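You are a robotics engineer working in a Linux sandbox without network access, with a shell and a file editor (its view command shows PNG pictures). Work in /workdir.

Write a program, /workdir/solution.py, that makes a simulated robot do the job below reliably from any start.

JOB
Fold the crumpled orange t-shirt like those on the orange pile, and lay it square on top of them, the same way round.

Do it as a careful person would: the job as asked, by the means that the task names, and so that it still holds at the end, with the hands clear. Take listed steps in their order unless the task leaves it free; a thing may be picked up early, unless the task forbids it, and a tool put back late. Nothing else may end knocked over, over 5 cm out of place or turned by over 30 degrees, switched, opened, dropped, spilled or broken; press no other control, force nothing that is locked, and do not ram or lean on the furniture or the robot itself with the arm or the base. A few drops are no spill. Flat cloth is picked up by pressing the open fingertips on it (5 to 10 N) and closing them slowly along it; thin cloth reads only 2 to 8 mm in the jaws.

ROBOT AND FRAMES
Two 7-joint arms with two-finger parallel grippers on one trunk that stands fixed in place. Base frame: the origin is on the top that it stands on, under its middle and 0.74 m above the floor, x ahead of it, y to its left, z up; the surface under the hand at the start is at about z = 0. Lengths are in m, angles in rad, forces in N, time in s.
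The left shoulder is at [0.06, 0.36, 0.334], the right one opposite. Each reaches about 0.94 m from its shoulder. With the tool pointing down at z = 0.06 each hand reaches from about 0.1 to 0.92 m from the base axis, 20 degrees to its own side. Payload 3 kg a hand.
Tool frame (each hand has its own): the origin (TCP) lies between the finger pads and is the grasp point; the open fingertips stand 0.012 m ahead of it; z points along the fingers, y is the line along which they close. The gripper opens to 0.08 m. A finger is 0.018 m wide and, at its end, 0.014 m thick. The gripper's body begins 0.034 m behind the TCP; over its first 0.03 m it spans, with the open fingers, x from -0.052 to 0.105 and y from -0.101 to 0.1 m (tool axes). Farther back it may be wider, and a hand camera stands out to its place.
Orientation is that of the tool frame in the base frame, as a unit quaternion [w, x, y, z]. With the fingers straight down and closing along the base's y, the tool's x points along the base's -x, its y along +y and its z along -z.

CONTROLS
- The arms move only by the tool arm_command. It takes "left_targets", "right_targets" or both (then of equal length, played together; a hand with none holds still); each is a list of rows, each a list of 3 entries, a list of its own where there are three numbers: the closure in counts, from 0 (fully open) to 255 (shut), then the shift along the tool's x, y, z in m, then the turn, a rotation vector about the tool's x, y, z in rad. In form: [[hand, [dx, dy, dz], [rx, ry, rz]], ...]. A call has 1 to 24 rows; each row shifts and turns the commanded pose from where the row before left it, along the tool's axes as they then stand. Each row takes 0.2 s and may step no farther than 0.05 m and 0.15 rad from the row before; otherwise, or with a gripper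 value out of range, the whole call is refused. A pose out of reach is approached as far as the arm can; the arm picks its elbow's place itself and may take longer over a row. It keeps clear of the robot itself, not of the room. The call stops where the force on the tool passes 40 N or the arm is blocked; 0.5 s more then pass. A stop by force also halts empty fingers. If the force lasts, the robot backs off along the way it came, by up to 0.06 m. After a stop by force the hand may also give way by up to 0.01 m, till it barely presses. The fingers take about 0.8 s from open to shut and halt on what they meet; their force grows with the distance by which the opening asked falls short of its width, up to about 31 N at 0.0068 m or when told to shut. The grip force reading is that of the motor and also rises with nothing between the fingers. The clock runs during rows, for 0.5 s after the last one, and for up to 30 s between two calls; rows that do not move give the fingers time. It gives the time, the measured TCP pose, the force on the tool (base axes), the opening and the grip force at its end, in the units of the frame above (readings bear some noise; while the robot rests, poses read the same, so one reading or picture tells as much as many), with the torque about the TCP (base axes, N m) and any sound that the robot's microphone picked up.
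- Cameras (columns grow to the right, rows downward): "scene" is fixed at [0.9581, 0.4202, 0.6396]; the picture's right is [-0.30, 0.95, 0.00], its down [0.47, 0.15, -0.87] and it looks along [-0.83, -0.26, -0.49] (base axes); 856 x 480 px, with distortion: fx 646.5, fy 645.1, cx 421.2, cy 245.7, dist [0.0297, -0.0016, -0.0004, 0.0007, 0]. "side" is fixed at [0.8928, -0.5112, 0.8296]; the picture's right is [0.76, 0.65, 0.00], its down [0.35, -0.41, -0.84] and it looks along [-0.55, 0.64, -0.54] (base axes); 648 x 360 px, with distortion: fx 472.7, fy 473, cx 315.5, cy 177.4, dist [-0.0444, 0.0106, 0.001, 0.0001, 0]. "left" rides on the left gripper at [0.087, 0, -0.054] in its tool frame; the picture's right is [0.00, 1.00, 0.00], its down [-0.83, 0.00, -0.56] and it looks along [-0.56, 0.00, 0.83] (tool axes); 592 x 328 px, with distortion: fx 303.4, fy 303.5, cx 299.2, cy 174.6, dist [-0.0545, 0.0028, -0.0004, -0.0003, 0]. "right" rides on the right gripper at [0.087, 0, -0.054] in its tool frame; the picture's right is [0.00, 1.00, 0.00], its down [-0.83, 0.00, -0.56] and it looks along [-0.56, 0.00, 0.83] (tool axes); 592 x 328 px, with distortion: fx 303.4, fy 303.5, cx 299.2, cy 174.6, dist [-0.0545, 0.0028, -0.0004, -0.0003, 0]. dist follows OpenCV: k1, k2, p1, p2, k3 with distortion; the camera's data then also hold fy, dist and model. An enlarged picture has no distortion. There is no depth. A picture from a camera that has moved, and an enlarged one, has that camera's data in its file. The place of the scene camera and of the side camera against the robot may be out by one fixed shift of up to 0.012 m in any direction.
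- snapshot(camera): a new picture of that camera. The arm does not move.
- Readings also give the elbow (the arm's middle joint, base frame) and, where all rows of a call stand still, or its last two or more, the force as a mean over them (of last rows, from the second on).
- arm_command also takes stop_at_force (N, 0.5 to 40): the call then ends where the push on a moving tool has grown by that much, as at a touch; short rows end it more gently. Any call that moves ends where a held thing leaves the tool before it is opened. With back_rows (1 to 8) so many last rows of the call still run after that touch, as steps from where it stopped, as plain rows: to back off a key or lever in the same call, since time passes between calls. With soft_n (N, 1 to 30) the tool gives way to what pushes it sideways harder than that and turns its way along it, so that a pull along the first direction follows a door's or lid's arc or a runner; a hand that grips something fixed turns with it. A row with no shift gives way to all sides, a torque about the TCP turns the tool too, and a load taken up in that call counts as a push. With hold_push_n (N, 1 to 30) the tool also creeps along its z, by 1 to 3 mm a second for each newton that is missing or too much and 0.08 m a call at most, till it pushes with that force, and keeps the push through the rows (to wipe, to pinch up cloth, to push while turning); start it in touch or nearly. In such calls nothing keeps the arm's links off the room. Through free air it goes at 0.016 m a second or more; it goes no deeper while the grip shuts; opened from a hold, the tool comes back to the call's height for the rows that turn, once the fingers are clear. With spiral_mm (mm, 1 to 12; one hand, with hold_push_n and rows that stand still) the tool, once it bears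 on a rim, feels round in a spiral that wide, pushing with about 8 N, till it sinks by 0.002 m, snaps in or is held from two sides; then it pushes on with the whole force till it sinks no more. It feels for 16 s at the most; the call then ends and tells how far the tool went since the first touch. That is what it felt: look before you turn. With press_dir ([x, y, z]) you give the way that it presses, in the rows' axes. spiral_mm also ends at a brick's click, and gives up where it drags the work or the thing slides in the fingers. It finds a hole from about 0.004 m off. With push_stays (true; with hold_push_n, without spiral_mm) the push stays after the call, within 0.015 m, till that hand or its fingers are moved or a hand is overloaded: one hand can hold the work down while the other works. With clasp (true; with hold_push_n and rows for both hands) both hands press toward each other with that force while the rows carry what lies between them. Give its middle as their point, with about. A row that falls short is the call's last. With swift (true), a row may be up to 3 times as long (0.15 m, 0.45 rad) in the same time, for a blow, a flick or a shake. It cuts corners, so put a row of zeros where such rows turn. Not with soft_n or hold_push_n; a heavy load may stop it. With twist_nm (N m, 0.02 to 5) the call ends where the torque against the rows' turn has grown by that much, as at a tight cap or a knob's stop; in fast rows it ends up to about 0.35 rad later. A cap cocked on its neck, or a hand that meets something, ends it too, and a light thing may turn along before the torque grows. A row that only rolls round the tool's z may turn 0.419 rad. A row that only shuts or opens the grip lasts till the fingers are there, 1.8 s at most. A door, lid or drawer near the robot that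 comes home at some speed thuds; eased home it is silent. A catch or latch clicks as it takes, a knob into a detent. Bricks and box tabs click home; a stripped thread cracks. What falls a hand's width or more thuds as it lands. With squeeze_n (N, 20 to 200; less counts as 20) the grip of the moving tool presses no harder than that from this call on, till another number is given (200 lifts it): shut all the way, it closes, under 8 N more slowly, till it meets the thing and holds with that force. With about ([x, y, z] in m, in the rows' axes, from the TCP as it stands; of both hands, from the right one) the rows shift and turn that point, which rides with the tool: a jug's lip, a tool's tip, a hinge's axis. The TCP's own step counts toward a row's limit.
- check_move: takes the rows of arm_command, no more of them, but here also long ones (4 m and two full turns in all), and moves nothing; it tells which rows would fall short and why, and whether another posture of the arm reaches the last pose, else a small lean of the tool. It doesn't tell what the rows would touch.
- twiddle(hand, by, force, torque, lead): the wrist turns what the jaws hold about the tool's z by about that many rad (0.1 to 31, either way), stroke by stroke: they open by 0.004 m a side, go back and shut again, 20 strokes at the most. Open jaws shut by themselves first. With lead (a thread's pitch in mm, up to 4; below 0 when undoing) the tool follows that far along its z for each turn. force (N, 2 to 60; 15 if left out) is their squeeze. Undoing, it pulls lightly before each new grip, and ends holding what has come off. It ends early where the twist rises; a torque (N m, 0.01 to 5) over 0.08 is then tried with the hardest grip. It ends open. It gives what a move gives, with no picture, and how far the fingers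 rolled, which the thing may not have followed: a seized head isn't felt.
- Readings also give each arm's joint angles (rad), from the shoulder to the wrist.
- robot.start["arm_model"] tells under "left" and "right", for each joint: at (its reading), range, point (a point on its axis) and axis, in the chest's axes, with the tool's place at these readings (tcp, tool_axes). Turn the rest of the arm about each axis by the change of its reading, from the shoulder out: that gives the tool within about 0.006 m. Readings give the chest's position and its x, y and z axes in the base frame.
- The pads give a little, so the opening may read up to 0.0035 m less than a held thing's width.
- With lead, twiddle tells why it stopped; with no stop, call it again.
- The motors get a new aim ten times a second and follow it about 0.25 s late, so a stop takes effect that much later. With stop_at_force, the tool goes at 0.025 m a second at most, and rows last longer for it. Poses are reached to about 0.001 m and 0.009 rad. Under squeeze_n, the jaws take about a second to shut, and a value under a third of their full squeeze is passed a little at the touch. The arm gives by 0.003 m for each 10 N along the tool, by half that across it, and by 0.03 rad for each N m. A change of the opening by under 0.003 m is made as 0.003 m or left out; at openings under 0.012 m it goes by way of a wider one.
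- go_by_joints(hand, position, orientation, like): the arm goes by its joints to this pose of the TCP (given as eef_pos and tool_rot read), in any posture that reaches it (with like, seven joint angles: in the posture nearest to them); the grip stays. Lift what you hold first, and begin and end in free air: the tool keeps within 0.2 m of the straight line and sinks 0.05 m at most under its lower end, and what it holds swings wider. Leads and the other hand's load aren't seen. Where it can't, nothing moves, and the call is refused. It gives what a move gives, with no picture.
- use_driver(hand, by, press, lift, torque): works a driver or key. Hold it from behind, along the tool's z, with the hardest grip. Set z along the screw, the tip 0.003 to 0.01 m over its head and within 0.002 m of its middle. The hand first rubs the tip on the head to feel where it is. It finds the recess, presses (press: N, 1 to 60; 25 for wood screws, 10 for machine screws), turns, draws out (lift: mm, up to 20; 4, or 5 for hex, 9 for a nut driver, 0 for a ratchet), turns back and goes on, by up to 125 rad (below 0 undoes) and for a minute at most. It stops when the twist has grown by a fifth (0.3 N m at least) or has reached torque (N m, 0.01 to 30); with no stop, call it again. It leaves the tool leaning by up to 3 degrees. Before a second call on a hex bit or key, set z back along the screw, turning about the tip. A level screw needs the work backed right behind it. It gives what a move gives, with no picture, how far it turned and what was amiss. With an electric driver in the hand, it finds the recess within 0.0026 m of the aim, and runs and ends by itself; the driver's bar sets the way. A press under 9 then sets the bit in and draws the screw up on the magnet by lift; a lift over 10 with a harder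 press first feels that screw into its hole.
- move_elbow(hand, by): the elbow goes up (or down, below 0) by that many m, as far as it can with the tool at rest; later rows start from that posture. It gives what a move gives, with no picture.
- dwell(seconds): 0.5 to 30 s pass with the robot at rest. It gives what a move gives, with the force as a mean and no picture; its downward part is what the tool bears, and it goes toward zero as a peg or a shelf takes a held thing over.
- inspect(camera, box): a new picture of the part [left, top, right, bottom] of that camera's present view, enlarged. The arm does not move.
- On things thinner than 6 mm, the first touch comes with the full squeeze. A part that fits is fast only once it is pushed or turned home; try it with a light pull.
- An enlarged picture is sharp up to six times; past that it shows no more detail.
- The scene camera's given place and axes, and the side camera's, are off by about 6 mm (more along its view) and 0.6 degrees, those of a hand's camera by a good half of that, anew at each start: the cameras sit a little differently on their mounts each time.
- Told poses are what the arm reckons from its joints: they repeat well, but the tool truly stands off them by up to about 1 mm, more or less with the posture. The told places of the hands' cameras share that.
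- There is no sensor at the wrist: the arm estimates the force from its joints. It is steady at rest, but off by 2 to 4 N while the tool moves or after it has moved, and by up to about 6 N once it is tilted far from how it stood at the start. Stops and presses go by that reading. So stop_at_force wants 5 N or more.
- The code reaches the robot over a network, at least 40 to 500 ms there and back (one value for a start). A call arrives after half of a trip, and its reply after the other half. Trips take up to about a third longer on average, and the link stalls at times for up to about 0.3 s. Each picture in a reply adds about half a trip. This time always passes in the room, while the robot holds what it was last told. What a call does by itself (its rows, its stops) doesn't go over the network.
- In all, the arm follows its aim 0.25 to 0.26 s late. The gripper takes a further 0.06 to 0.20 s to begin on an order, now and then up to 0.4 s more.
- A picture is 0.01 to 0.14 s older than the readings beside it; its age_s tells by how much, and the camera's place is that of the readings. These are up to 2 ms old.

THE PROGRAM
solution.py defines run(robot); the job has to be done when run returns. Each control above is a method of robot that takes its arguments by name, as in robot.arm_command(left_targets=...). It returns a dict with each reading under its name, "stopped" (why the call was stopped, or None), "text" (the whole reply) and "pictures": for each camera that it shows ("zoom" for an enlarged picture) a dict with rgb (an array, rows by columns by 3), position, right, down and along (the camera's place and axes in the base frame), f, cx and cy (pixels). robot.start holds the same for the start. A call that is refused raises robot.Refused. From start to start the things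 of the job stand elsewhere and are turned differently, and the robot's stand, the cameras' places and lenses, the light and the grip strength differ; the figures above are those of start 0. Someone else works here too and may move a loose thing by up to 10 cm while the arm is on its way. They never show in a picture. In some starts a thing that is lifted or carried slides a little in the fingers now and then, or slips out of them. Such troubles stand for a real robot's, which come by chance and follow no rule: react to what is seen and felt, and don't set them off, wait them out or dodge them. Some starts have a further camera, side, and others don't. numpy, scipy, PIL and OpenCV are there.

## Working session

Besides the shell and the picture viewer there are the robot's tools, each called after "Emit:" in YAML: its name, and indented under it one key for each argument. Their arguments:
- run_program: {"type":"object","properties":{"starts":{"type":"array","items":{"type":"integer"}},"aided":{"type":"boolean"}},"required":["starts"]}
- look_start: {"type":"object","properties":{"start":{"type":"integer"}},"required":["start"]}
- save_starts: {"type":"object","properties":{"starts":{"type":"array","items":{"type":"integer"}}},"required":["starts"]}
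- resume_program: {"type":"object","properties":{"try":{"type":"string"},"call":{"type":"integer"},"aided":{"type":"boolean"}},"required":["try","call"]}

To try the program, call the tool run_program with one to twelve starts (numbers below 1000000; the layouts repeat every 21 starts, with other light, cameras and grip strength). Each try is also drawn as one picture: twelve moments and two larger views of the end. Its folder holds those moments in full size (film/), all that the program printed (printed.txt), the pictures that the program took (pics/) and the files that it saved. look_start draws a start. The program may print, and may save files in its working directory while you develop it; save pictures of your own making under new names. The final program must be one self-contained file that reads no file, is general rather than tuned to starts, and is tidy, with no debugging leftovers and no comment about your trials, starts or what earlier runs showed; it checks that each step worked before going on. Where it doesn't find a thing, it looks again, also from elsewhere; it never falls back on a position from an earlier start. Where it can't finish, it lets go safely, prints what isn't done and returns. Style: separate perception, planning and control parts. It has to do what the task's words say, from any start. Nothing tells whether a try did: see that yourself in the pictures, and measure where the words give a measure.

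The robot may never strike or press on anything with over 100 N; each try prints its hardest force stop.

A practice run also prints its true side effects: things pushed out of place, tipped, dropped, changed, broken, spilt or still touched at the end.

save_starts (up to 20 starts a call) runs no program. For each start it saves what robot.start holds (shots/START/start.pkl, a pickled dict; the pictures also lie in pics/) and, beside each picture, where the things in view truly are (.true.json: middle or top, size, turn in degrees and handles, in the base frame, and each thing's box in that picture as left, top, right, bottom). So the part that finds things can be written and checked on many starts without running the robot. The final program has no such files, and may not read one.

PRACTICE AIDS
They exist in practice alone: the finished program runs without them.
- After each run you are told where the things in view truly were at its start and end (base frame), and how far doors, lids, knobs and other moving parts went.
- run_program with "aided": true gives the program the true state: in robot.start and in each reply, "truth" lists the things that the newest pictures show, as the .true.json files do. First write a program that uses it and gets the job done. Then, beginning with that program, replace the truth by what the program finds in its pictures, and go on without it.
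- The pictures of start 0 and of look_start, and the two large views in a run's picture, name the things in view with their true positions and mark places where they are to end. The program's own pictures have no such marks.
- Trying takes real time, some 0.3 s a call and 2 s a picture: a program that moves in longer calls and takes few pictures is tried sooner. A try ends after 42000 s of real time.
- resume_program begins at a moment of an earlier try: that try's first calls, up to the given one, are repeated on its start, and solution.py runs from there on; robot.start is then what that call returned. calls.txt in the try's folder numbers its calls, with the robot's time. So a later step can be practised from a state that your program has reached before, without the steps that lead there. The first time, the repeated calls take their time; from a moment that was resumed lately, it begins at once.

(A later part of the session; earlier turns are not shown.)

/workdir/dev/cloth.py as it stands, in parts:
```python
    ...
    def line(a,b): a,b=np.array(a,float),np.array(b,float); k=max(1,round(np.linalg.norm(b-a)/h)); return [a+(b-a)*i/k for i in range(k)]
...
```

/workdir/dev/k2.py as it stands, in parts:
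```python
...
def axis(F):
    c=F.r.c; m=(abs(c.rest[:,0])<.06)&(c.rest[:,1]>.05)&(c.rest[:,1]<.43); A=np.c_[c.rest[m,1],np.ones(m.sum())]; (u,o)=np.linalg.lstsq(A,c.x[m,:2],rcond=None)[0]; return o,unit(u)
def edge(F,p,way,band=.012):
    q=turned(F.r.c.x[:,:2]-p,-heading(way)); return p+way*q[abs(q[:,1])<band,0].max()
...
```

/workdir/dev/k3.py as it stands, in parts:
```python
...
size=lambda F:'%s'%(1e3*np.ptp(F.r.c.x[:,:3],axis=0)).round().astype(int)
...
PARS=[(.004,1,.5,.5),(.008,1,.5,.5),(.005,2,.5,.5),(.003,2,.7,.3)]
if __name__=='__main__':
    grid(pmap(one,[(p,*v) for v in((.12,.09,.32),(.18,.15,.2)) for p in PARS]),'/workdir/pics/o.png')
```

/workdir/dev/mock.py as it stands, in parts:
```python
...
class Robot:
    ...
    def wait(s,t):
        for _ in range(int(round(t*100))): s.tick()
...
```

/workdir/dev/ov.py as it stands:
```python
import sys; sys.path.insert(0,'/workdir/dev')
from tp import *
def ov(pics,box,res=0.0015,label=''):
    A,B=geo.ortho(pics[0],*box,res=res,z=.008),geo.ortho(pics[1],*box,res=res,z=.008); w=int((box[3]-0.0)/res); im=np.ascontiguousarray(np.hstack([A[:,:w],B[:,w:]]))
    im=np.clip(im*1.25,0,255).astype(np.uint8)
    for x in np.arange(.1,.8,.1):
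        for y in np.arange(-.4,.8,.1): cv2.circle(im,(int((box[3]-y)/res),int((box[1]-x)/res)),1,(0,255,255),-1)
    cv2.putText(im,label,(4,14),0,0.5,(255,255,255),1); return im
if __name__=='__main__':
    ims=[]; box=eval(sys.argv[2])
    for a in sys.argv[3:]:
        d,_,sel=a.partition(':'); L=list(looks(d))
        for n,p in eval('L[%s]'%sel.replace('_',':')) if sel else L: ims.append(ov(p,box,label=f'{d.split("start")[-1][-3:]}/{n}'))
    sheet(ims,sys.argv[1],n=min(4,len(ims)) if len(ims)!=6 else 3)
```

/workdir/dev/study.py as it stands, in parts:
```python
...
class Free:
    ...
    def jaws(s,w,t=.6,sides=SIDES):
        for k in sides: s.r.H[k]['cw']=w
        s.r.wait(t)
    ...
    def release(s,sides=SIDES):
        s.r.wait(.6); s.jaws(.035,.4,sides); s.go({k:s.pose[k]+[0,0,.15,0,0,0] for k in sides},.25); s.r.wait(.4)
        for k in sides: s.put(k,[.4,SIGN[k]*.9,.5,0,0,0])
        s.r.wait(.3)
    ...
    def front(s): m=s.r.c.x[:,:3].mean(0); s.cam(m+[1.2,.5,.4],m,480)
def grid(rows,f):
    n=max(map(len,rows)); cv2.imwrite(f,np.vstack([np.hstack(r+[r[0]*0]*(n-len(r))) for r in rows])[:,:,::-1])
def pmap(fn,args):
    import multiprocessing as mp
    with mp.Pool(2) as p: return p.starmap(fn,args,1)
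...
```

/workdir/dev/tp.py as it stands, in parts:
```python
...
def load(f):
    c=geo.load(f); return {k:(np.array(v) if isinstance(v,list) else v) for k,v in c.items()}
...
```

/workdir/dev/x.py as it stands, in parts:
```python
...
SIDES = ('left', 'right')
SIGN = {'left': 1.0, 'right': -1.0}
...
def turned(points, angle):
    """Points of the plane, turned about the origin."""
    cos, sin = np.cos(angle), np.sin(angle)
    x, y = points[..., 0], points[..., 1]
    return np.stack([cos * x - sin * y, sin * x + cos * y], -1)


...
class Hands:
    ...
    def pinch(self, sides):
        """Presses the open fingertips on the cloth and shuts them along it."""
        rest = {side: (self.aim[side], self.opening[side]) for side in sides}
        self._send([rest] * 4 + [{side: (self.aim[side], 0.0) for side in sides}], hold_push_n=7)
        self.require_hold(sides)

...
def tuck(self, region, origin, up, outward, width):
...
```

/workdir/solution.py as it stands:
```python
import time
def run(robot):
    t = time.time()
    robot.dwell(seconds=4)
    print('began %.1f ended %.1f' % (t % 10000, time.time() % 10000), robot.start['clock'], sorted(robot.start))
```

```bash
cd /workdir; cp dev/x.py solution.py; cd dev; cat > k5.py <<'E'
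from k3 import *
def strip2(par,W):
    f='/workdir/dev/heaps/strip_%g_%d_%g_%g_%g.npy'%(*par,W)
    F=Free(1,(.43,0,1.5708,True),bendk=par[0],layers=par[1],mu=par[2],mu_table=par[3],h=.014 if par[1]==1 else .016)
    if os.path.exists(f): F.r.c.x[:]=np.load(f); F.r.c.v[:]=0
    else: tuck(F,-1,W=(W,W),extra=-.012,lean=.3); tuck(F,1,W=(W,W),extra=-.012,lean=.3); np.save(f,F.r.c.x)
    return F
def hang2(F,top=.24,inset=.015,yaw=np.pi/2,H=.3,slack=0.,opening=.05,wait=1.5,drag=.24):
    o,up=axis(F); S={}; x=F.r.c.x[:,:2]; at_=((x-o)@up).max()-top
    for k in SIDES: out=turned(up,np.pi/2); out=out*np.sign(out[1])*SIGN[k]; S[k]=(edge(F,o+up*at_,out)-out*inset,yaw)
    F.pinch(S,opening); K=lambda d,z,l=0,s=slack:{k:[*(S[k][0]+[d,-SIGN[k]*s/2]),z,yaw,-l,0] for k in SIDES}
    F.go(K(0,H),.25); F.r.wait(wait); F.front()
    F.go(K(0,min(H,.25)),.2); F.go(K(drag-.06,.07,.3),.2); F.go(K(drag,.03,.3,0),.12); F.release()
VS=[(.095,{}),(.085,{}),(.095,dict(yaw=0.)),(.095,dict(inset=.04)),(.095,dict(slack=.04)),(.095,dict(H=.2)),(.095,dict(top=.2,H=.32,drag=.32)),(.095,dict(opening=.08)),(.075,{})]
def one(par):
    out=[]
    for W,kw in VS:
        F=strip2(par,W); hang2(F,**kw); F.top(size(F),1.6); cv2.putText(F.shots[-1],str(W)+str(kw)[1:-1].replace("'",''),(2,232),0,.4,(255,255,255),1); out.append(F.shots)
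    return [o[0] for o in out],[o[1] for o in out]
if __name__=='__main__':
    grid([r for p in pmap(one,[(p,) for p in [(.004,1,.5,.5),(.006,1,.5,.5),(.005,2,.5,.5),(.003,2,.7,.3)]]) for r in p],'/workdir/pics/k5.png')
E
nohup nice python3 k5.py > /tmp/k5.log 2>&1 &
```

```text
(no output)
```

Emit:
resume_program:
  try: "009_start3"
  call: 38
  aided: true

```text
start 3: the program ran to its end; ended at 184 s after 30 calls; force stops 1, the hardest at 49 N; side effects: none; picture: runs/012_start3/film.png
truly, at the start (base frame, m): orange t-shirt middle [0.347, -0.057, 0.032], its own corners (two of the hem, then the upper outer ends) [[0.316, -0.003, 0.002], [0.343, -0.074, 0.001], [0.307, -0.162, 0.007], [0.273, -0.073, 0.013]], the middle of its top edge [0.303, -0.171, 0.004], 19% lying open; folded orange t-shirt middle [0.369, 0.378, 0.031], turned 91.0 degrees
truly, at the end (base frame, m): orange t-shirt middle [0.352, -0.003, 0.015], its own corners (two of the hem, then the upper outer ends) [[0.445, -0.013, 0.007], [0.398, 0.095, 0.001], [0.423, 0.047, 0.009], [0.44, -0.031, 0.008]], the middle of its top edge [0.472, -0.025, 0.002], 32% lying open
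```

```bash
cd /workdir; d=$(ls -d runs/* | tail -1); echo $d; ls $d/pics; grep -v "^        [lr]" $d/log.txt | cut -c1-220
```

```text
runs/012_start3
055_right.json
055_right.png
056_left.json
056_left.png
057_right.json
057_right.png
066_left.json
066_left.png
067_right.json
067_right.png
077_left.json
077_left.png
078_right.json
078_right.png
083_scene.json
083_scene.png
084_side.json
084_side.png
086_scene.json
086_scene.png
087_side.json
087_side.png
090_left.json
090_left.png
091_right.json
091_right.png
>> survey t=114.4
   settle left t=114.4 q=[0.2, -0.3, 0.1, 1.5, 0.2, 2.2, 0.4] p=[0.364, 0.198, 0.639, 0.002, -0.354, 0.004] cpu 0.0
   settle right t=114.4 q=[-0.0, -0.3, 0.3, 1.5, 0.2, 2.2, 0.4] p=[0.364, -0.2, 0.64, 0.002, -0.354, 0.002] cpu 0.0
   survey pile [0.367, 0.389] 0.0 [0.226, 0.198] print [0.435, 0.383] cpu 0.8
variant (7, 7) 2 0.05
   __init__ area 0.85 open 1 misfit 14.8 uneven 27 left -1 teal 0.0000 lie [0.22, 0.0, 4.78, 0.0, 1.0, 0.03, 0.0, 0.0] [('h', 1, [0.228, -0.164], 0.5), ('h', -1, [0.228, 0.164], 0.7), ('s', 1, [0.586, -0.18], 8.4), ('s',
tuck at [[0.242, -0.094], [0.642, -0.068]]
   fit ok cost 0.0 n=72 T=25 worst [0.0, 0.0, 0.0, 0.0, 0.0, 0.0, 0.0, 0.0] at leg 0.3 cpu 1.2
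   fit ok cost 0.8 n=72 T=25 worst [0.4, 0.0, 0.0, 0.0, 0.0, 0.0, 0.0, 0.0] at leg 10.0 cpu 0.6
   _send 13 rows t=122.0 real=2190 ok {}
        [{'top_z': 0.042, 'own_corners': [[0.225, -0.164, 0.002], [0.243, 0.148, 0.002], [0.488, 0.218, 0.001], [0.548, -0.169, 0.001]], 'neck': [0.672, 0.028, 0.002]}] cpu 0.0
   _send 5 rows t=125.3 real=2263 ok {'hold_push_n': 7}
        [{'top_z': 0.041, 'own_corners': [[0.22, -0.14, 0.002], [0.24, 0.134, 0.002], [0.505, 0.226, 0.001], [0.551, -0.17, 0.002]], 'neck': [0.676, 0.007, 0.002]}] cpu 0.0
   _send 6 rows t=127.2 real=2304 ok {}
        [{'top_z': 0.218, 'own_corners': [[0.201, 0.067, 0.143], [0.242, 0.137, 0.002], [0.505, 0.226, 0.001], [0.586, 0.083, 0.041]], 'neck': [0.667, 0.113, 0.128]}] cpu 0.0
   _send 8 rows t=129.5 real=2353 ok {}
        [{'top_z': 0.033, 'own_corners': [[0.205, -0.026, 0.005], [0.242, 0.137, 0.002], [0.505, 0.226, 0.001], [0.584, 0.065, 0.001]], 'neck': [0.672, 0.022, 0.002]}] cpu 0.0
   _send 13 rows t=133.2 real=2394 ok {}
        [{'top_z': 0.033, 'own_corners': [[0.205, -0.022, 0.005], [0.242, 0.137, 0.002], [0.505, 0.226, 0.001], [0.584, 0.065, 0.001]], 'neck': [0.672, 0.023, 0.002]}] cpu 0.0
>> survey t=133.2
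   settle left t=133.2 q=[0.1, -0.3, 0.2, 1.6, 0.2, 2.2, 0.4] p=[0.363, 0.2, 0.64, 0.0, -0.35, 0.0] cpu 0.0
   settle right t=135.4 q=[0.5, -0.3, -0.1, 1.5, 0.1, 2.2, 0.5] p=[0.363, -0.2, 0.64, -0.004, -0.35, 0.003] cpu 0.0
   survey pile [0.367, 0.389] -0.0 [0.226, 0.198] print [0.435, 0.384] cpu 0.7
widths [(0.082, 0.152), (0.082, 0.156), (0.081, 0.158), (0.079, 0.206), (0.085, 0.124)]
tuck at [[0.232, 0.096], [0.628, 0.121]]
   fit ok cost 2.0 n=72 T=27 worst [0.6, 0.3, 0.0, 0.0, 0.0, 0.0, 0.0, 0.0] at leg 12.0 cpu 0.9
   fit ok cost 0.0 n=72 T=25 worst [0.0, 0.0, 0.0, 0.0, 0.0, 0.0, 0.0, 0.0] at leg 0.3 cpu 1.1
   _send 13 rows t=141.9 real=2423 ok {}
        [{'top_z': 0.033, 'own_corners': [[0.205, -0.022, 0.005], [0.242, 0.137, 0.001], [0.505, 0.226, 0.001], [0.584, 0.065, 0.001]], 'neck': [0.672, 0.023, 0.002]}] cpu 0.0
   _send 5 rows t=148.5 real=2568 ok {'hold_push_n': 7}
        [{'top_z': 0.029, 'own_corners': [[0.205, -0.02, 0.002], [0.243, 0.12, 0.001], [0.533, 0.232, 0.001], [0.583, 0.064, 0.001]], 'neck': [0.672, 0.031, 0.002]}] cpu 0.1
   _send 6 rows t=150.4 real=2608 ok {}
        [{'top_z': 0.219, 'own_corners': [[0.205, -0.021, 0.002], [0.251, -0.067, 0.163], [0.586, -0.02, 0.069], [0.582, 0.064, 0.001]], 'neck': [0.675, -0.063, 0.101]}] cpu 0.0
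   _send 8 rows t=152.7 real=2655 ok {}
        [{'top_z': 0.033, 'own_corners': [[0.208, -0.005, 0.002], [0.241, 0.052, 0.008], [0.585, 0.006, 0.015], [0.583, 0.065, 0.001]], 'neck': [0.668, 0.01, 0.002]}] cpu 0.0
   _send 13 rows t=156.7 real=2707 ok {}
        [{'top_z': 0.03, 'own_corners': [[0.208, -0.006, 0.002], [0.241, 0.042, 0.011], [0.585, 0.005, 0.015], [0.583, 0.065, 0.001]], 'neck': [0.668, 0.01, 0.002]}] cpu 0.0
>> survey t=156.7
   settle left t=158.8 q=[0.5, -0.3, -0.1, 1.5, 0.1, 2.2, 0.5] p=[0.363, 0.2, 0.64, 0.0, -0.352, -0.002] cpu 0.0
   settle right t=158.8 q=[0.5, -0.3, -0.1, 1.6, 0.1, 2.2, 0.5] p=[0.363, -0.2, 0.64, 0.0, -0.35, 0.0] cpu 0.0
   survey pile [0.367, 0.389] 0.0 [0.226, 0.198] print [0.435, 0.383] cpu 0.6
widths [(0.086, 0.095), (0.092, 0.092), (0.092, 0.085), (0.093, 0.097), (0.096, 0.102)]
   fit ok cost 7.5 n=72 T=26 worst [0.1, 0.0, 0.1, 0.0, 0.0, 0.0, 0.0, 0.0] at leg 3.0 cpu 1.8
   _send 9 rows t=164.6 real=2738 ok {}
        [{'top_z': 0.029, 'own_corners': [[0.208, -0.006, 0.002], [0.241, 0.042, 0.011], [0.585, 0.005, 0.015], [0.583, 0.065, 0.001]], 'neck': [0.668, 0.01, 0.002]}] cpu 0.0
   _send 5 rows t=171.1 real=2899 ok {'hold_push_n': 7}
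        [{'top_z': 0.033, 'own_corners': [[0.224, -0.017, 0.002], [0.253, 0.04, 0.01], [0.566, -0.001, 0.015], [0.565, 0.059, 0.001]], 'neck': [0.649, 0.009, 0.002]}] cpu 0.1
   _send 4 rows t=172.8 real=2939 ok {}
        [{'top_z': 0.126, 'own_corners': [[0.334, -0.013, 0.002], [0.363, 0.043, 0.01], [0.575, -0.003, 0.016], [0.571, 0.059, 0.001]], 'neck': [0.661, 0.012, 0.002]}] cpu 0.0
   _send 5 rows t=175.2 real=2995 ok {}
        [{'top_z': 0.304, 'own_corners': [[0.485, -0.003, 0.07], [0.459, 0.102, 0.068], [0.501, 0.049, 0.097], [0.5, -0.025, 0.086]], 'neck': [0.54, -0.007, 0.064]}] cpu 0.0
   _send 13 rows t=179.3 real=3092 ok {}
        [{'top_z': 0.041, 'own_corners': [[0.436, -0.012, 0.009], [0.389, 0.094, 0.001], [0.414, 0.047, 0.008], [0.433, -0.031, 0.009]], 'neck': [0.464, -0.024, 0.003]}] cpu 0.1
   _send 10 rows t=183.0 real=3146 ok {}
        [{'top_z': 0.045, 'own_corners': [[0.445, -0.013, 0.007], [0.398, 0.095, 0.001], [0.423, 0.047, 0.009], [0.44, -0.031, 0.008]], 'neck': [0.472, -0.025, 0.002]}] cpu 0.0
>> survey t=183.0
   settle left t=183.0 q=[0.1, -0.3, 0.2, 1.6, 0.2, 2.2, 0.4] p=[0.363, 0.2, 0.64, 0.0, -0.35, 0.0] cpu 0.0
   settle right t=183.0 q=[0.6, -0.3, -0.2, 1.6, 0.1, 2.2, 0.5] p=[0.363, -0.2, 0.64, 0.0, -0.35, 0.0] cpu 0.0
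   survey pile [0.366, 0.388] 0.0 [0.228, 0.196] print [0.435, 0.384] cpu 0.7
packet [0.357, -0.003] [0.262, 0.284]
```

```bash
cd /workdir; python3 dev/ov.py pics/o.png "(.17,.74,-.26,.28)" runs/012_start3; python3 - <<'E'
import cv2,numpy as np
d='/workdir/runs/012_start3/pics/'
ims=[cv2.resize(cv2.imread(d+f),(856,480)) for f in('083_scene.png','084_side.png','086_scene.png','087_side.png')]
a=np.vstack([np.hstack(ims[:2]),np.hstack(ims[2:])]); o=cv2.imread('/workdir/pics/o.png'); o=cv2.resize(o,(a.shape[1],int(o.shape[0]*a.shape[1]/o.shape[1])))
cv2.imwrite('/workdir/pics/o.png',np.vstack([o,a]))
E
```

```text
(no output)
```

View /workdir/pics/o.png

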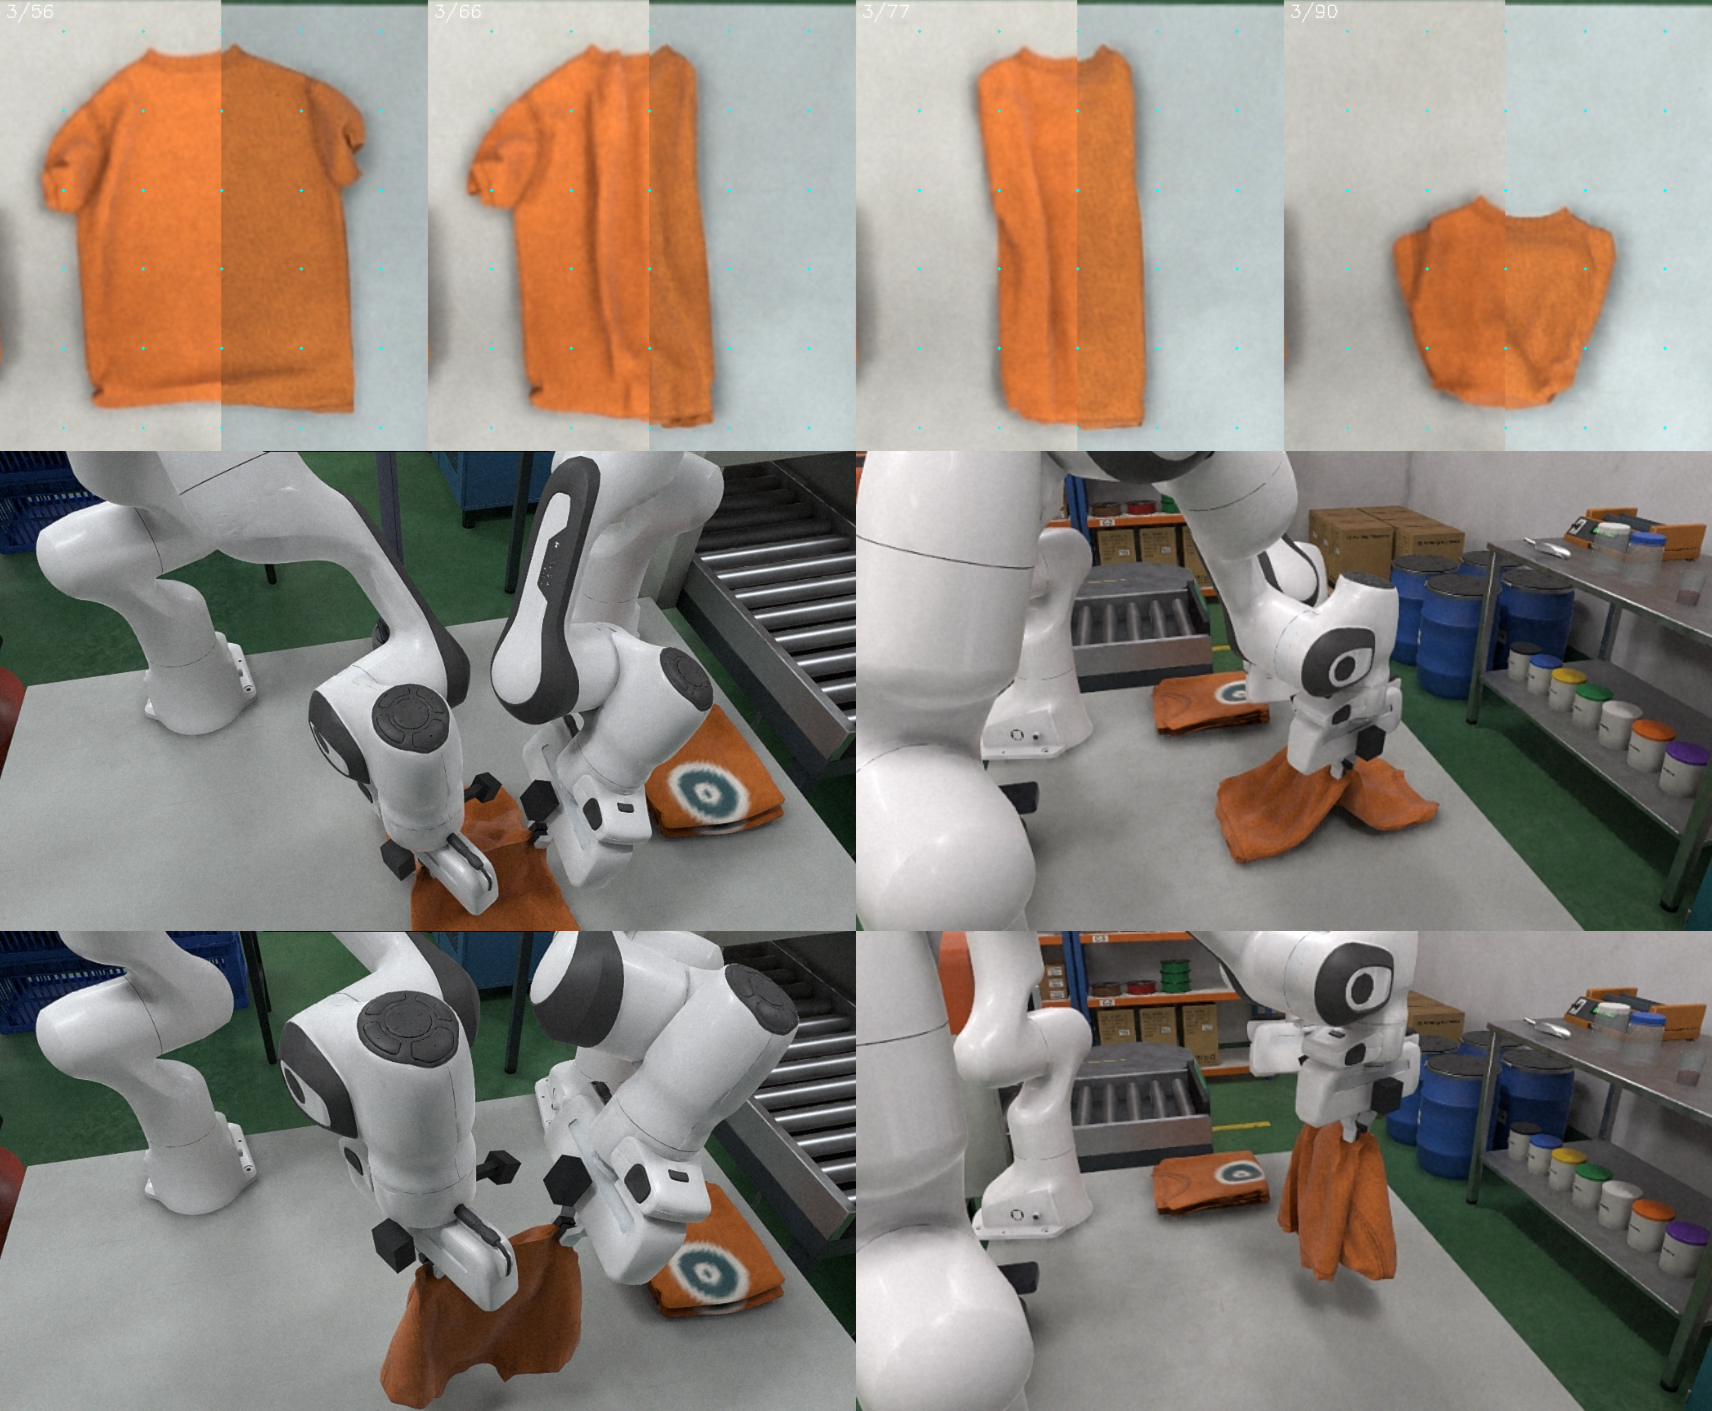

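View /workdir/pics/k5.png

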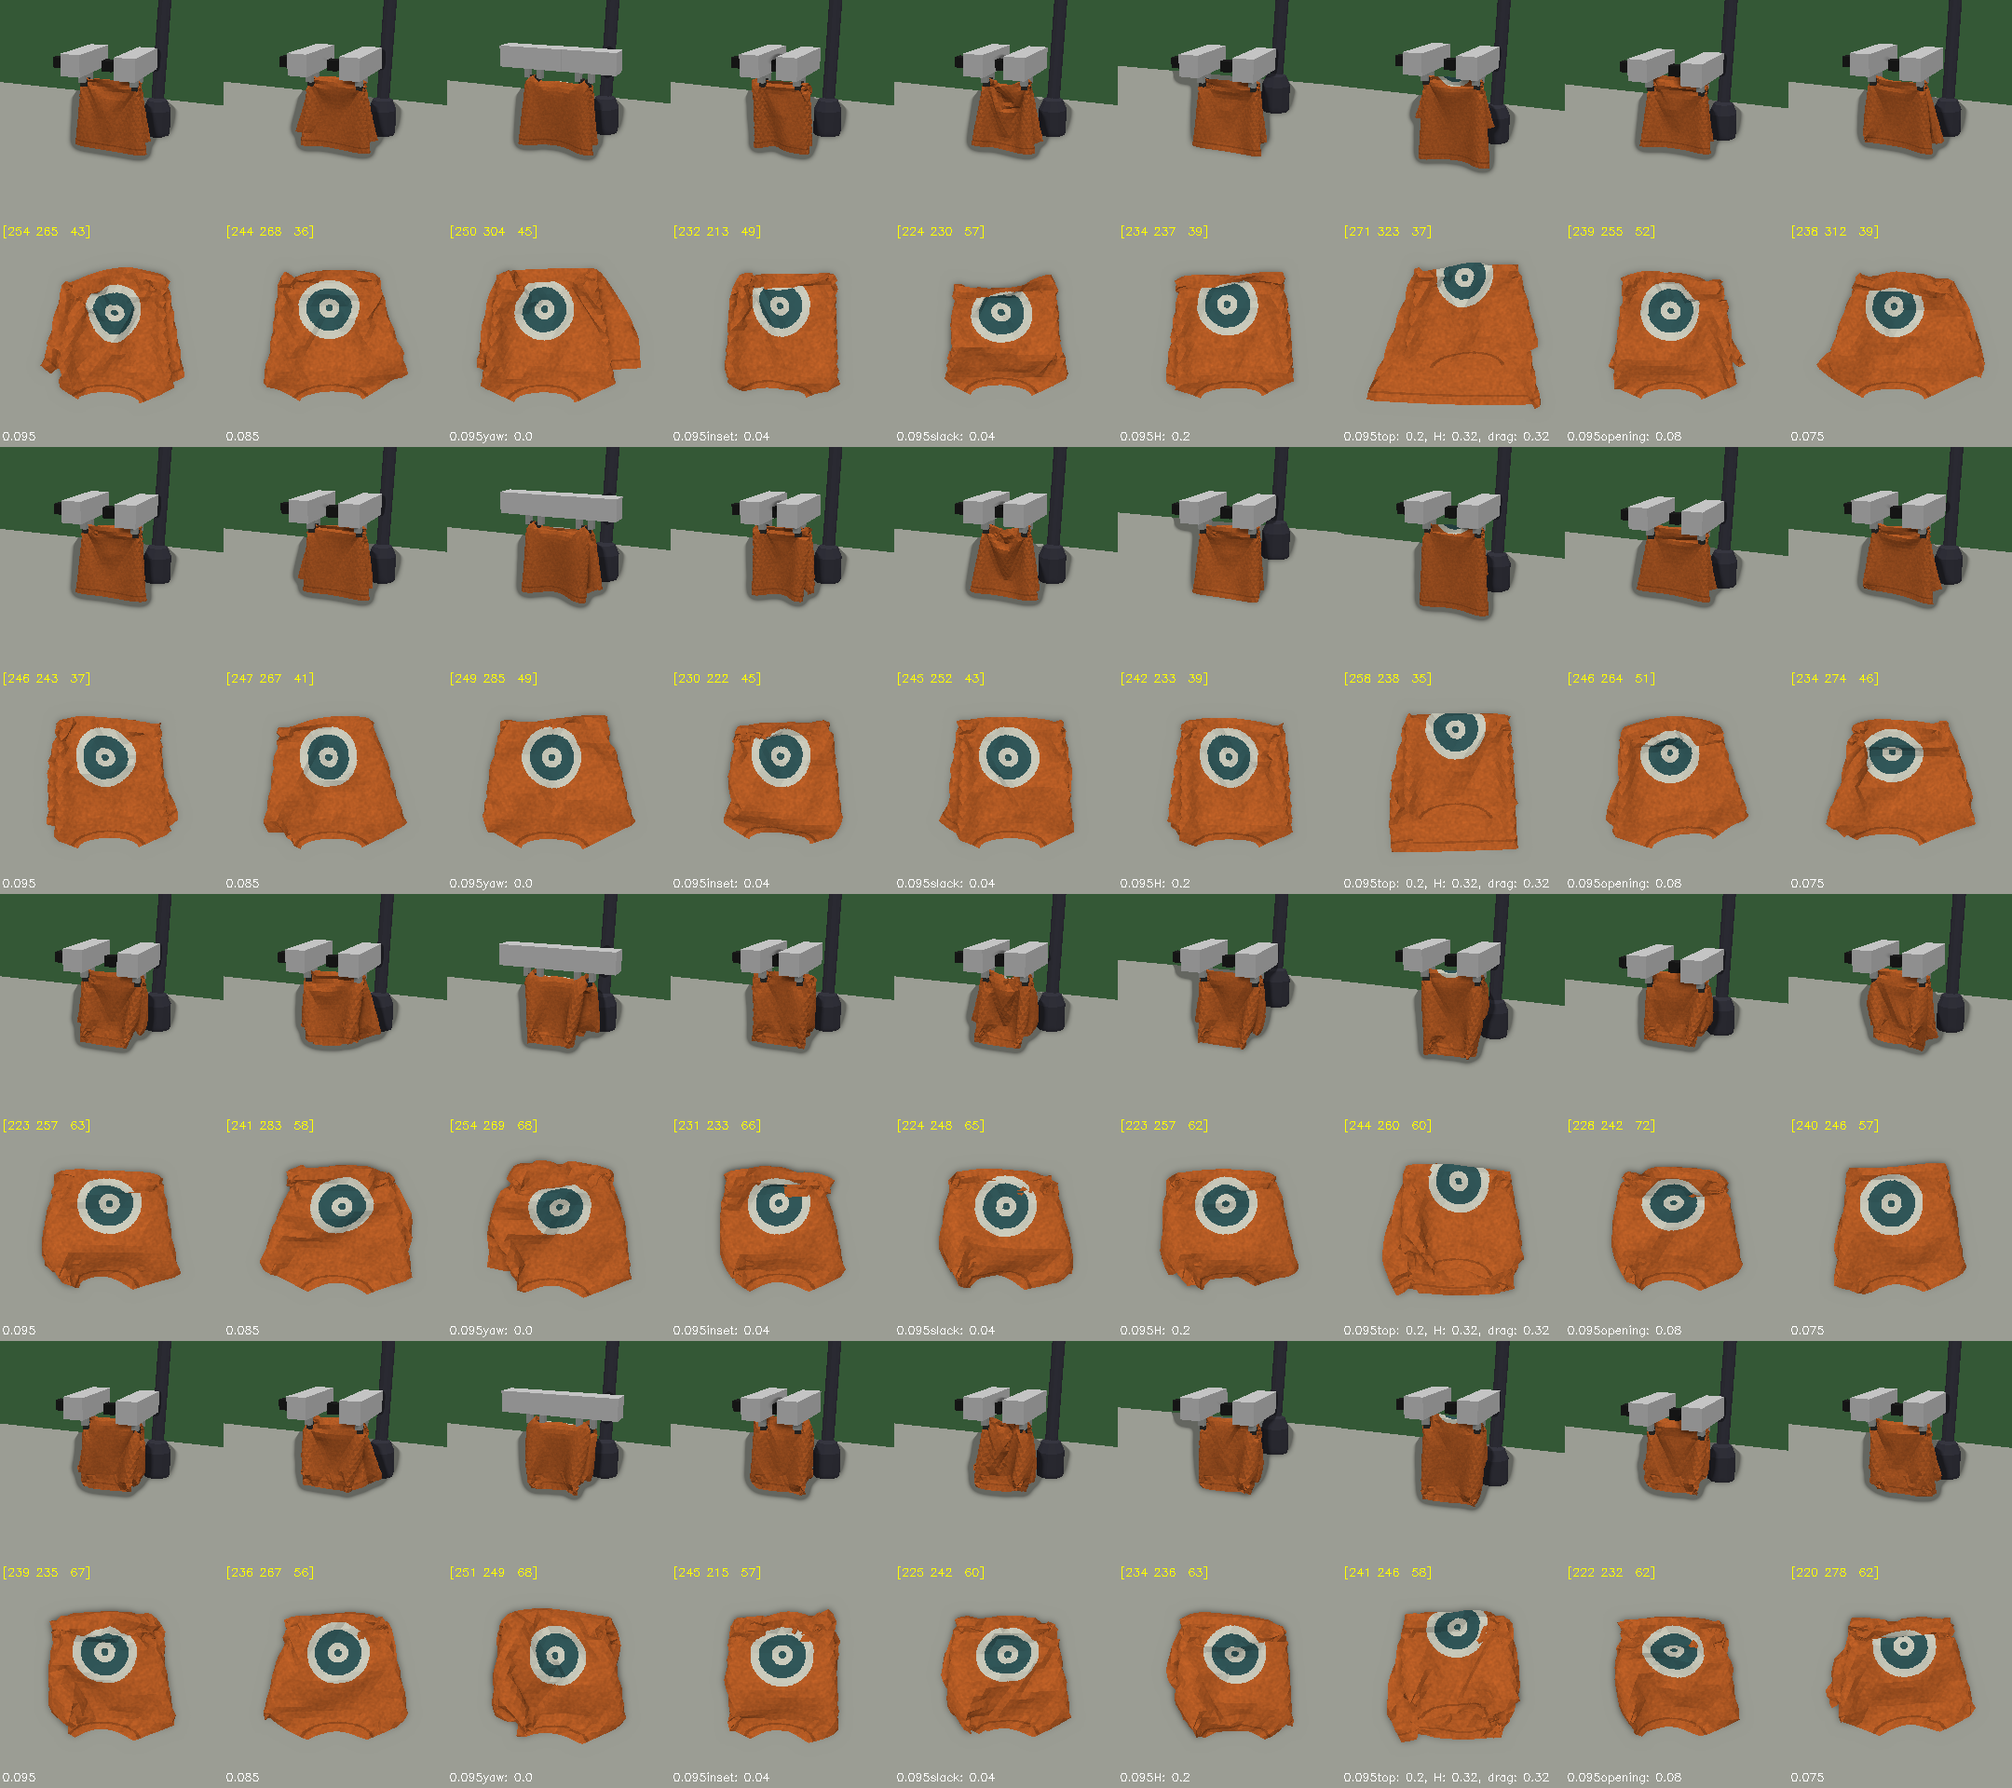

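```bash
cd /workdir; grep -A3 "hold_push" runs/012_start3/log.txt | grep " w=" | cut -c1-110; cd dev; cat > k6.py <<'E'
from k3 import *
def strip3(par,W):
    f='/workdir/dev/heaps/strip3_%g_%d_%g_%g_%g.npy'%(*par,W)
    F=Free(1,(.43,0,1.5708,True),bendk=par[0],layers=par[1],mu=par[2],mu_table=par[3],h=.014 if par[1]==1 else .016)
    if os.path.exists(f): F.r.c.x[:]=np.load(f); F.r.c.v[:]=0
    else: tuck(F,-1,W=(W,W),extra=-.008,lean=.3); tuck(F,1,W=(W,W),extra=-.008,lean=.3); np.save(f,F.r.c.x)
    F.r.pile=np.array([.37,.38]); F.r.pile_yaw=0.; F.W=W
    return F
def place(F,top=.24,half=.06,apart=.3,far=0.,opening=.05,only_top=False,end=.10,start=-.13,lean=.3,zend=.075,taut=0.,shots=True,flip=0):
    o,up=axis(F); x=F.r.c.x[:,:2]; at_=((x-o)@up).max()-top; m=o+up*at_; m=(edge(F,m,LEFTWARD)+edge(F,m,-LEFTWARD))/2
    yaw={k:-SIGN[k]*np.pi/2 for k in SIDES}
    P=lambda x,y,z,l=0,f=0,t=taut:{k:[x,y+SIGN[k]*(half+t/2),z,yaw[k],-l+(.45*f+l*(f>0))*(k=='right'),-SIGN[k]*apart+f*(k=='right')] for k in SIDES}
    for k,p in P(*m,.06,t=0).items(): F.put(k,p); F.r.H[k]['w']=F.r.H[k]['cw']=opening
    F.go(P(*m,.012,t=0),T=.3); F.r.wait(.5)
    if only_top: c=F.r.c; keep=abs(c.rest[:,0])>F.W; c.w[keep]=0; c.tgt[keep]=c.x[keep]; F.jaws(0,.03); c.w[keep]=1
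    F.jaws(0); px,py=F.r.pile
    F.go(P(m[0]-.07,m[1],.13),.25); F.go(P(m[0]-.08,m[1],.32),.25); F.go(P(px+start,py,.32,0,far/2),T=1.8,ease=True); F.r.wait(.5)
    if shots: F.front()
    F.go(P(px+start,py,.29,0,far/2),.2); F.go(P(px+end-.06,py,.115,lean,far),.2); F.go(P(px+end,py,zend,lean,far),.12); F.release()
def report(F):
    P=(F.r.c.x[:,:2]-F.r.pile)*1e3; w=lambda a,b:np.ptp(P[(P[:,0]>a)&(P[:,0]<b),1]) if ((P[:,0]>a)&(P[:,0]<b)).any() else 0
    return 'x%d %d w%d %d %d y%d z%d'%(P[:,0].min(),P[:,0].max(),w(60,200),w(-30,30),w(-200,-50),(P[:,1].min()+P[:,1].max())/2,F.r.c.x[:,2].max()*1e3-41)
def shot(F,label):
    c=F.r.c; p=F.r.pile.copy(); r=report(F); F.r.pile=np.array([3.,3]); F.cam([*p,1.5],[*p,0],900,up=(1,0,0)); F.r.pile=p; im=F.shots[-1]
    cv2.rectangle(im,(120-66,120-75),(120+66,120+75),(0,255,255),1); cv2.putText(im,r,(2,12),0,.4,(255,255,0),1); cv2.putText(im,label,(2,232),0,.4,(255,255,255),1); return im
def case(par,W,kw):
    F=strip3(par,W); place(F,shots=False,**kw); return shot(F,str(W)+' '+str(kw)[1:-1].replace("'",'').replace(' ',''))
def sweep(VS,PS,f='/workdir/pics/o.png'):
    pmap(mk,[(p,W) for p in PS for W in {v[0] for v in VS}])
    ims=pmap(case,[(p,*v) for p in PS for v in VS]); n=len(VS); grid([ims[i:i+n] for i in range(0,len(ims),n)],f)
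def mk(p,W): strip3(p,W)
PS=[(.0035,1,.5,.5),(.005,1,.5,.5),(.005,1,.7,.7),(.0065,1,.4,.6)]
if __name__=='__main__':
    sweep([(.095,dict(half=.07)),(.095,{}),(.095,dict(half=.05)),(.105,dict(half=.07)),(.105,{}),(.095,dict(only_top=1)),(.095,dict(far=.5)),(.095,dict(apart=0))],PS)
E
time python3 k6.py
```

```text
        l p=[0.243, -0.093, 0.016] F=[1.1, -0.5, 7.1] w=0.0037 q=[0.9, 0.5, 0.2, 2.4, -0.3, 0.3, -1.6]
        r p=[0.646, -0.07, 0.015] F=[-1.9, 1.1, 6.8] w=0.0042 q=[0.2, 0.8, 0.3, 1.7, -0.3, 0.6, 0.6]
        l p=[0.628, 0.122, 0.014] F=[0.2, -0.5, 7.2] w=0.0040 q=[0.3, 0.7, 0.1, 1.9, -0.2, 0.5, -2.6]
        r p=[0.232, 0.096, 0.016] F=[0.7, -2.0, 6.1] w=0.0048 q=[1.2, 0.5, 0.0, 2.4, -0.1, 0.3, -1.9]
        l p=[0.431, 0.078, 0.018] F=[0.5, 0.6, 7.6] w=0.0033 q=[0.8, 0.5, -0.1, 2.4, 1.5, 0.3, -2.3]
        r p=[0.439, -0.059, 0.017] F=[-1.4, -0.3, 7.0] w=0.0042 q=[0.5, 0.5, 0.1, 2.4, 0.1, 0.2, 1.6]
real	2m4.681s
user	4m1.077s
sys	0m1.067s
```

View /workdir/pics/o.png

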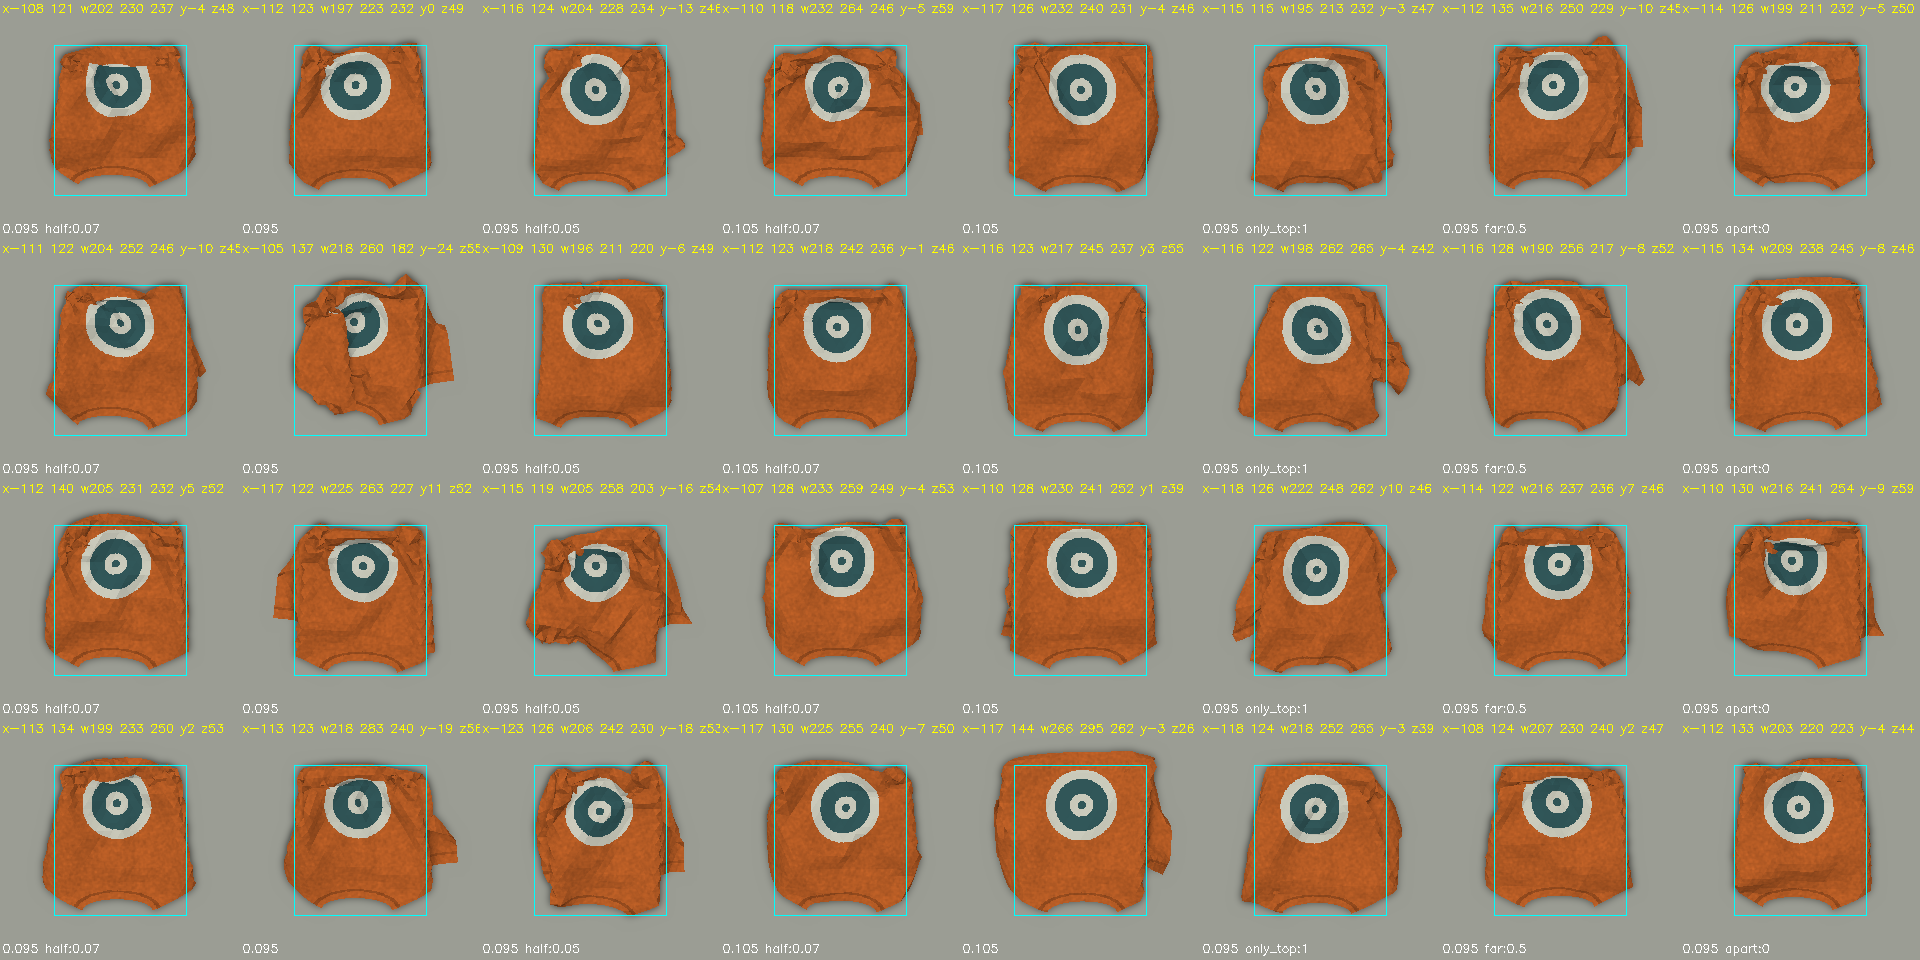

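```bash
cd /workdir/dev; cat > k7.py <<'E'
from k6 import *
def strip4(par,W):
    f='/workdir/dev/heaps/strip4_%g_%d_%g_%g_%g_%g.npy'%(*par,*W)
    F=Free(1,(.43,0,1.5708,True),bendk=par[0],layers=par[1],mu=par[2],mu_table=par[3],h=.014 if par[1]==1 else .016)
    if os.path.exists(f): F.r.c.x[:]=np.load(f); F.r.c.v[:]=0
    else: tuck(F,-1,W=W,extra=-.008,lean=.3); tuck(F,1,W=W,extra=-.008,lean=.3); np.save(f,F.r.c.x)
    F.r.pile=np.array([.37,.38]); F.r.pile_yaw=0.; F.W=W[0]
    return F
def section(F,im,m):
    c=F.r.c; tri=c.T
    for v,col in((.004,(255,80,80)),(.12,(120,60,60)),(.40,(80,255,80)),(.33,(50,120,50))):
        for t in tri:
            d=c.rest[t,1]-v; P=[]
            for a,b in((0,1),(1,2),(2,0)):
                if d[a]*d[b]<0: f=d[a]/(d[a]-d[b]); p=c.x[t[a],:2]*(1-f)+c.x[t[b],:2]*f-m; P.append((int(120-p[1]*700),int(70-p[0]*700)))
            if len(P)==2: cv2.line(im,P[0],P[1],col,1,cv2.LINE_AA)
    for s in(-1,1): cv2.line(im,(int(120+s*75),0),(int(120+s*75),140),(70,70,70),1)
def hangonly(par,W,kw):
    F=strip4(par,W); half=kw.get('half',.06); apart=kw.get('apart',.3); toe=kw.get('toe',0); slack=kw.get('slack',0); opening=kw.get('opening',.05); after=kw.get('after',0); pitch=kw.get('pitch',0)
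    o,up=axis(F); x=F.r.c.x[:,:2]; m=o+up*(((x-o)@up).max()-.24); m=(edge(F,m,LEFTWARD)+edge(F,m,-LEFTWARD))/2
    P=lambda z,f=1,dx=0:{k:[m[0]+dx,m[1]+SIGN[k]*(half-f*slack/2),z,-SIGN[k]*(np.pi/2+f*toe),f*pitch,-SIGN[k]*(apart+f*after)] for k in SIDES}
    for k,p in P(.06,0).items(): F.put(k,p); F.r.H[k]['w']=F.r.H[k]['cw']=opening
    F.go(P(.012,0),T=.3); F.r.wait(.5); F.jaws(0); F.go(P(.15),.25); F.go(P(.32),.25); F.r.wait(3)
    im=np.zeros((150,240,3),np.uint8); section(F,im,m); cv2.putText(im,str(W)+str(kw)[1:-1].replace("'",'').replace(' ',''),(2,146),0,.35,(255,255,255),1); return im
def mk4(p,W): strip4(p,W)
if __name__=='__main__':
    PS=[(.004,1,.5,.5),(.006,1,.5,.5)]; A=(.095,.095)
    VS=[(A,dict(half=.08,apart=0)),(A,dict(apart=0)),(A,{}),(A,dict(half=.045)),(A,dict(after=.4)),(A,dict(after=-.5)),(A,dict(slack=.02)),(A,dict(slack=-.004)),
        (A,dict(toe=.5)),(A,dict(toe=-.5)),(A,dict(opening=.08)),(A,dict(opening=.03)),((.08,.1),{}),((.105,.095),{}),((.08,.08),dict(half=.045)),((.07,.09),dict(half=.045))]
    pmap(mk4,[(p,W) for p in PS for W in {v[0] for v in VS}])
    ims=pmap(hangonly,[(p,*v) for p in PS for v in VS]); grid([ims[0:8],ims[16:24],ims[8:16],ims[24:]],'/workdir/pics/o.png')
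E
time python3 k7.py
```

```text
real	1m22.863s
user	2m40.107s
sys	0m0.945s
```

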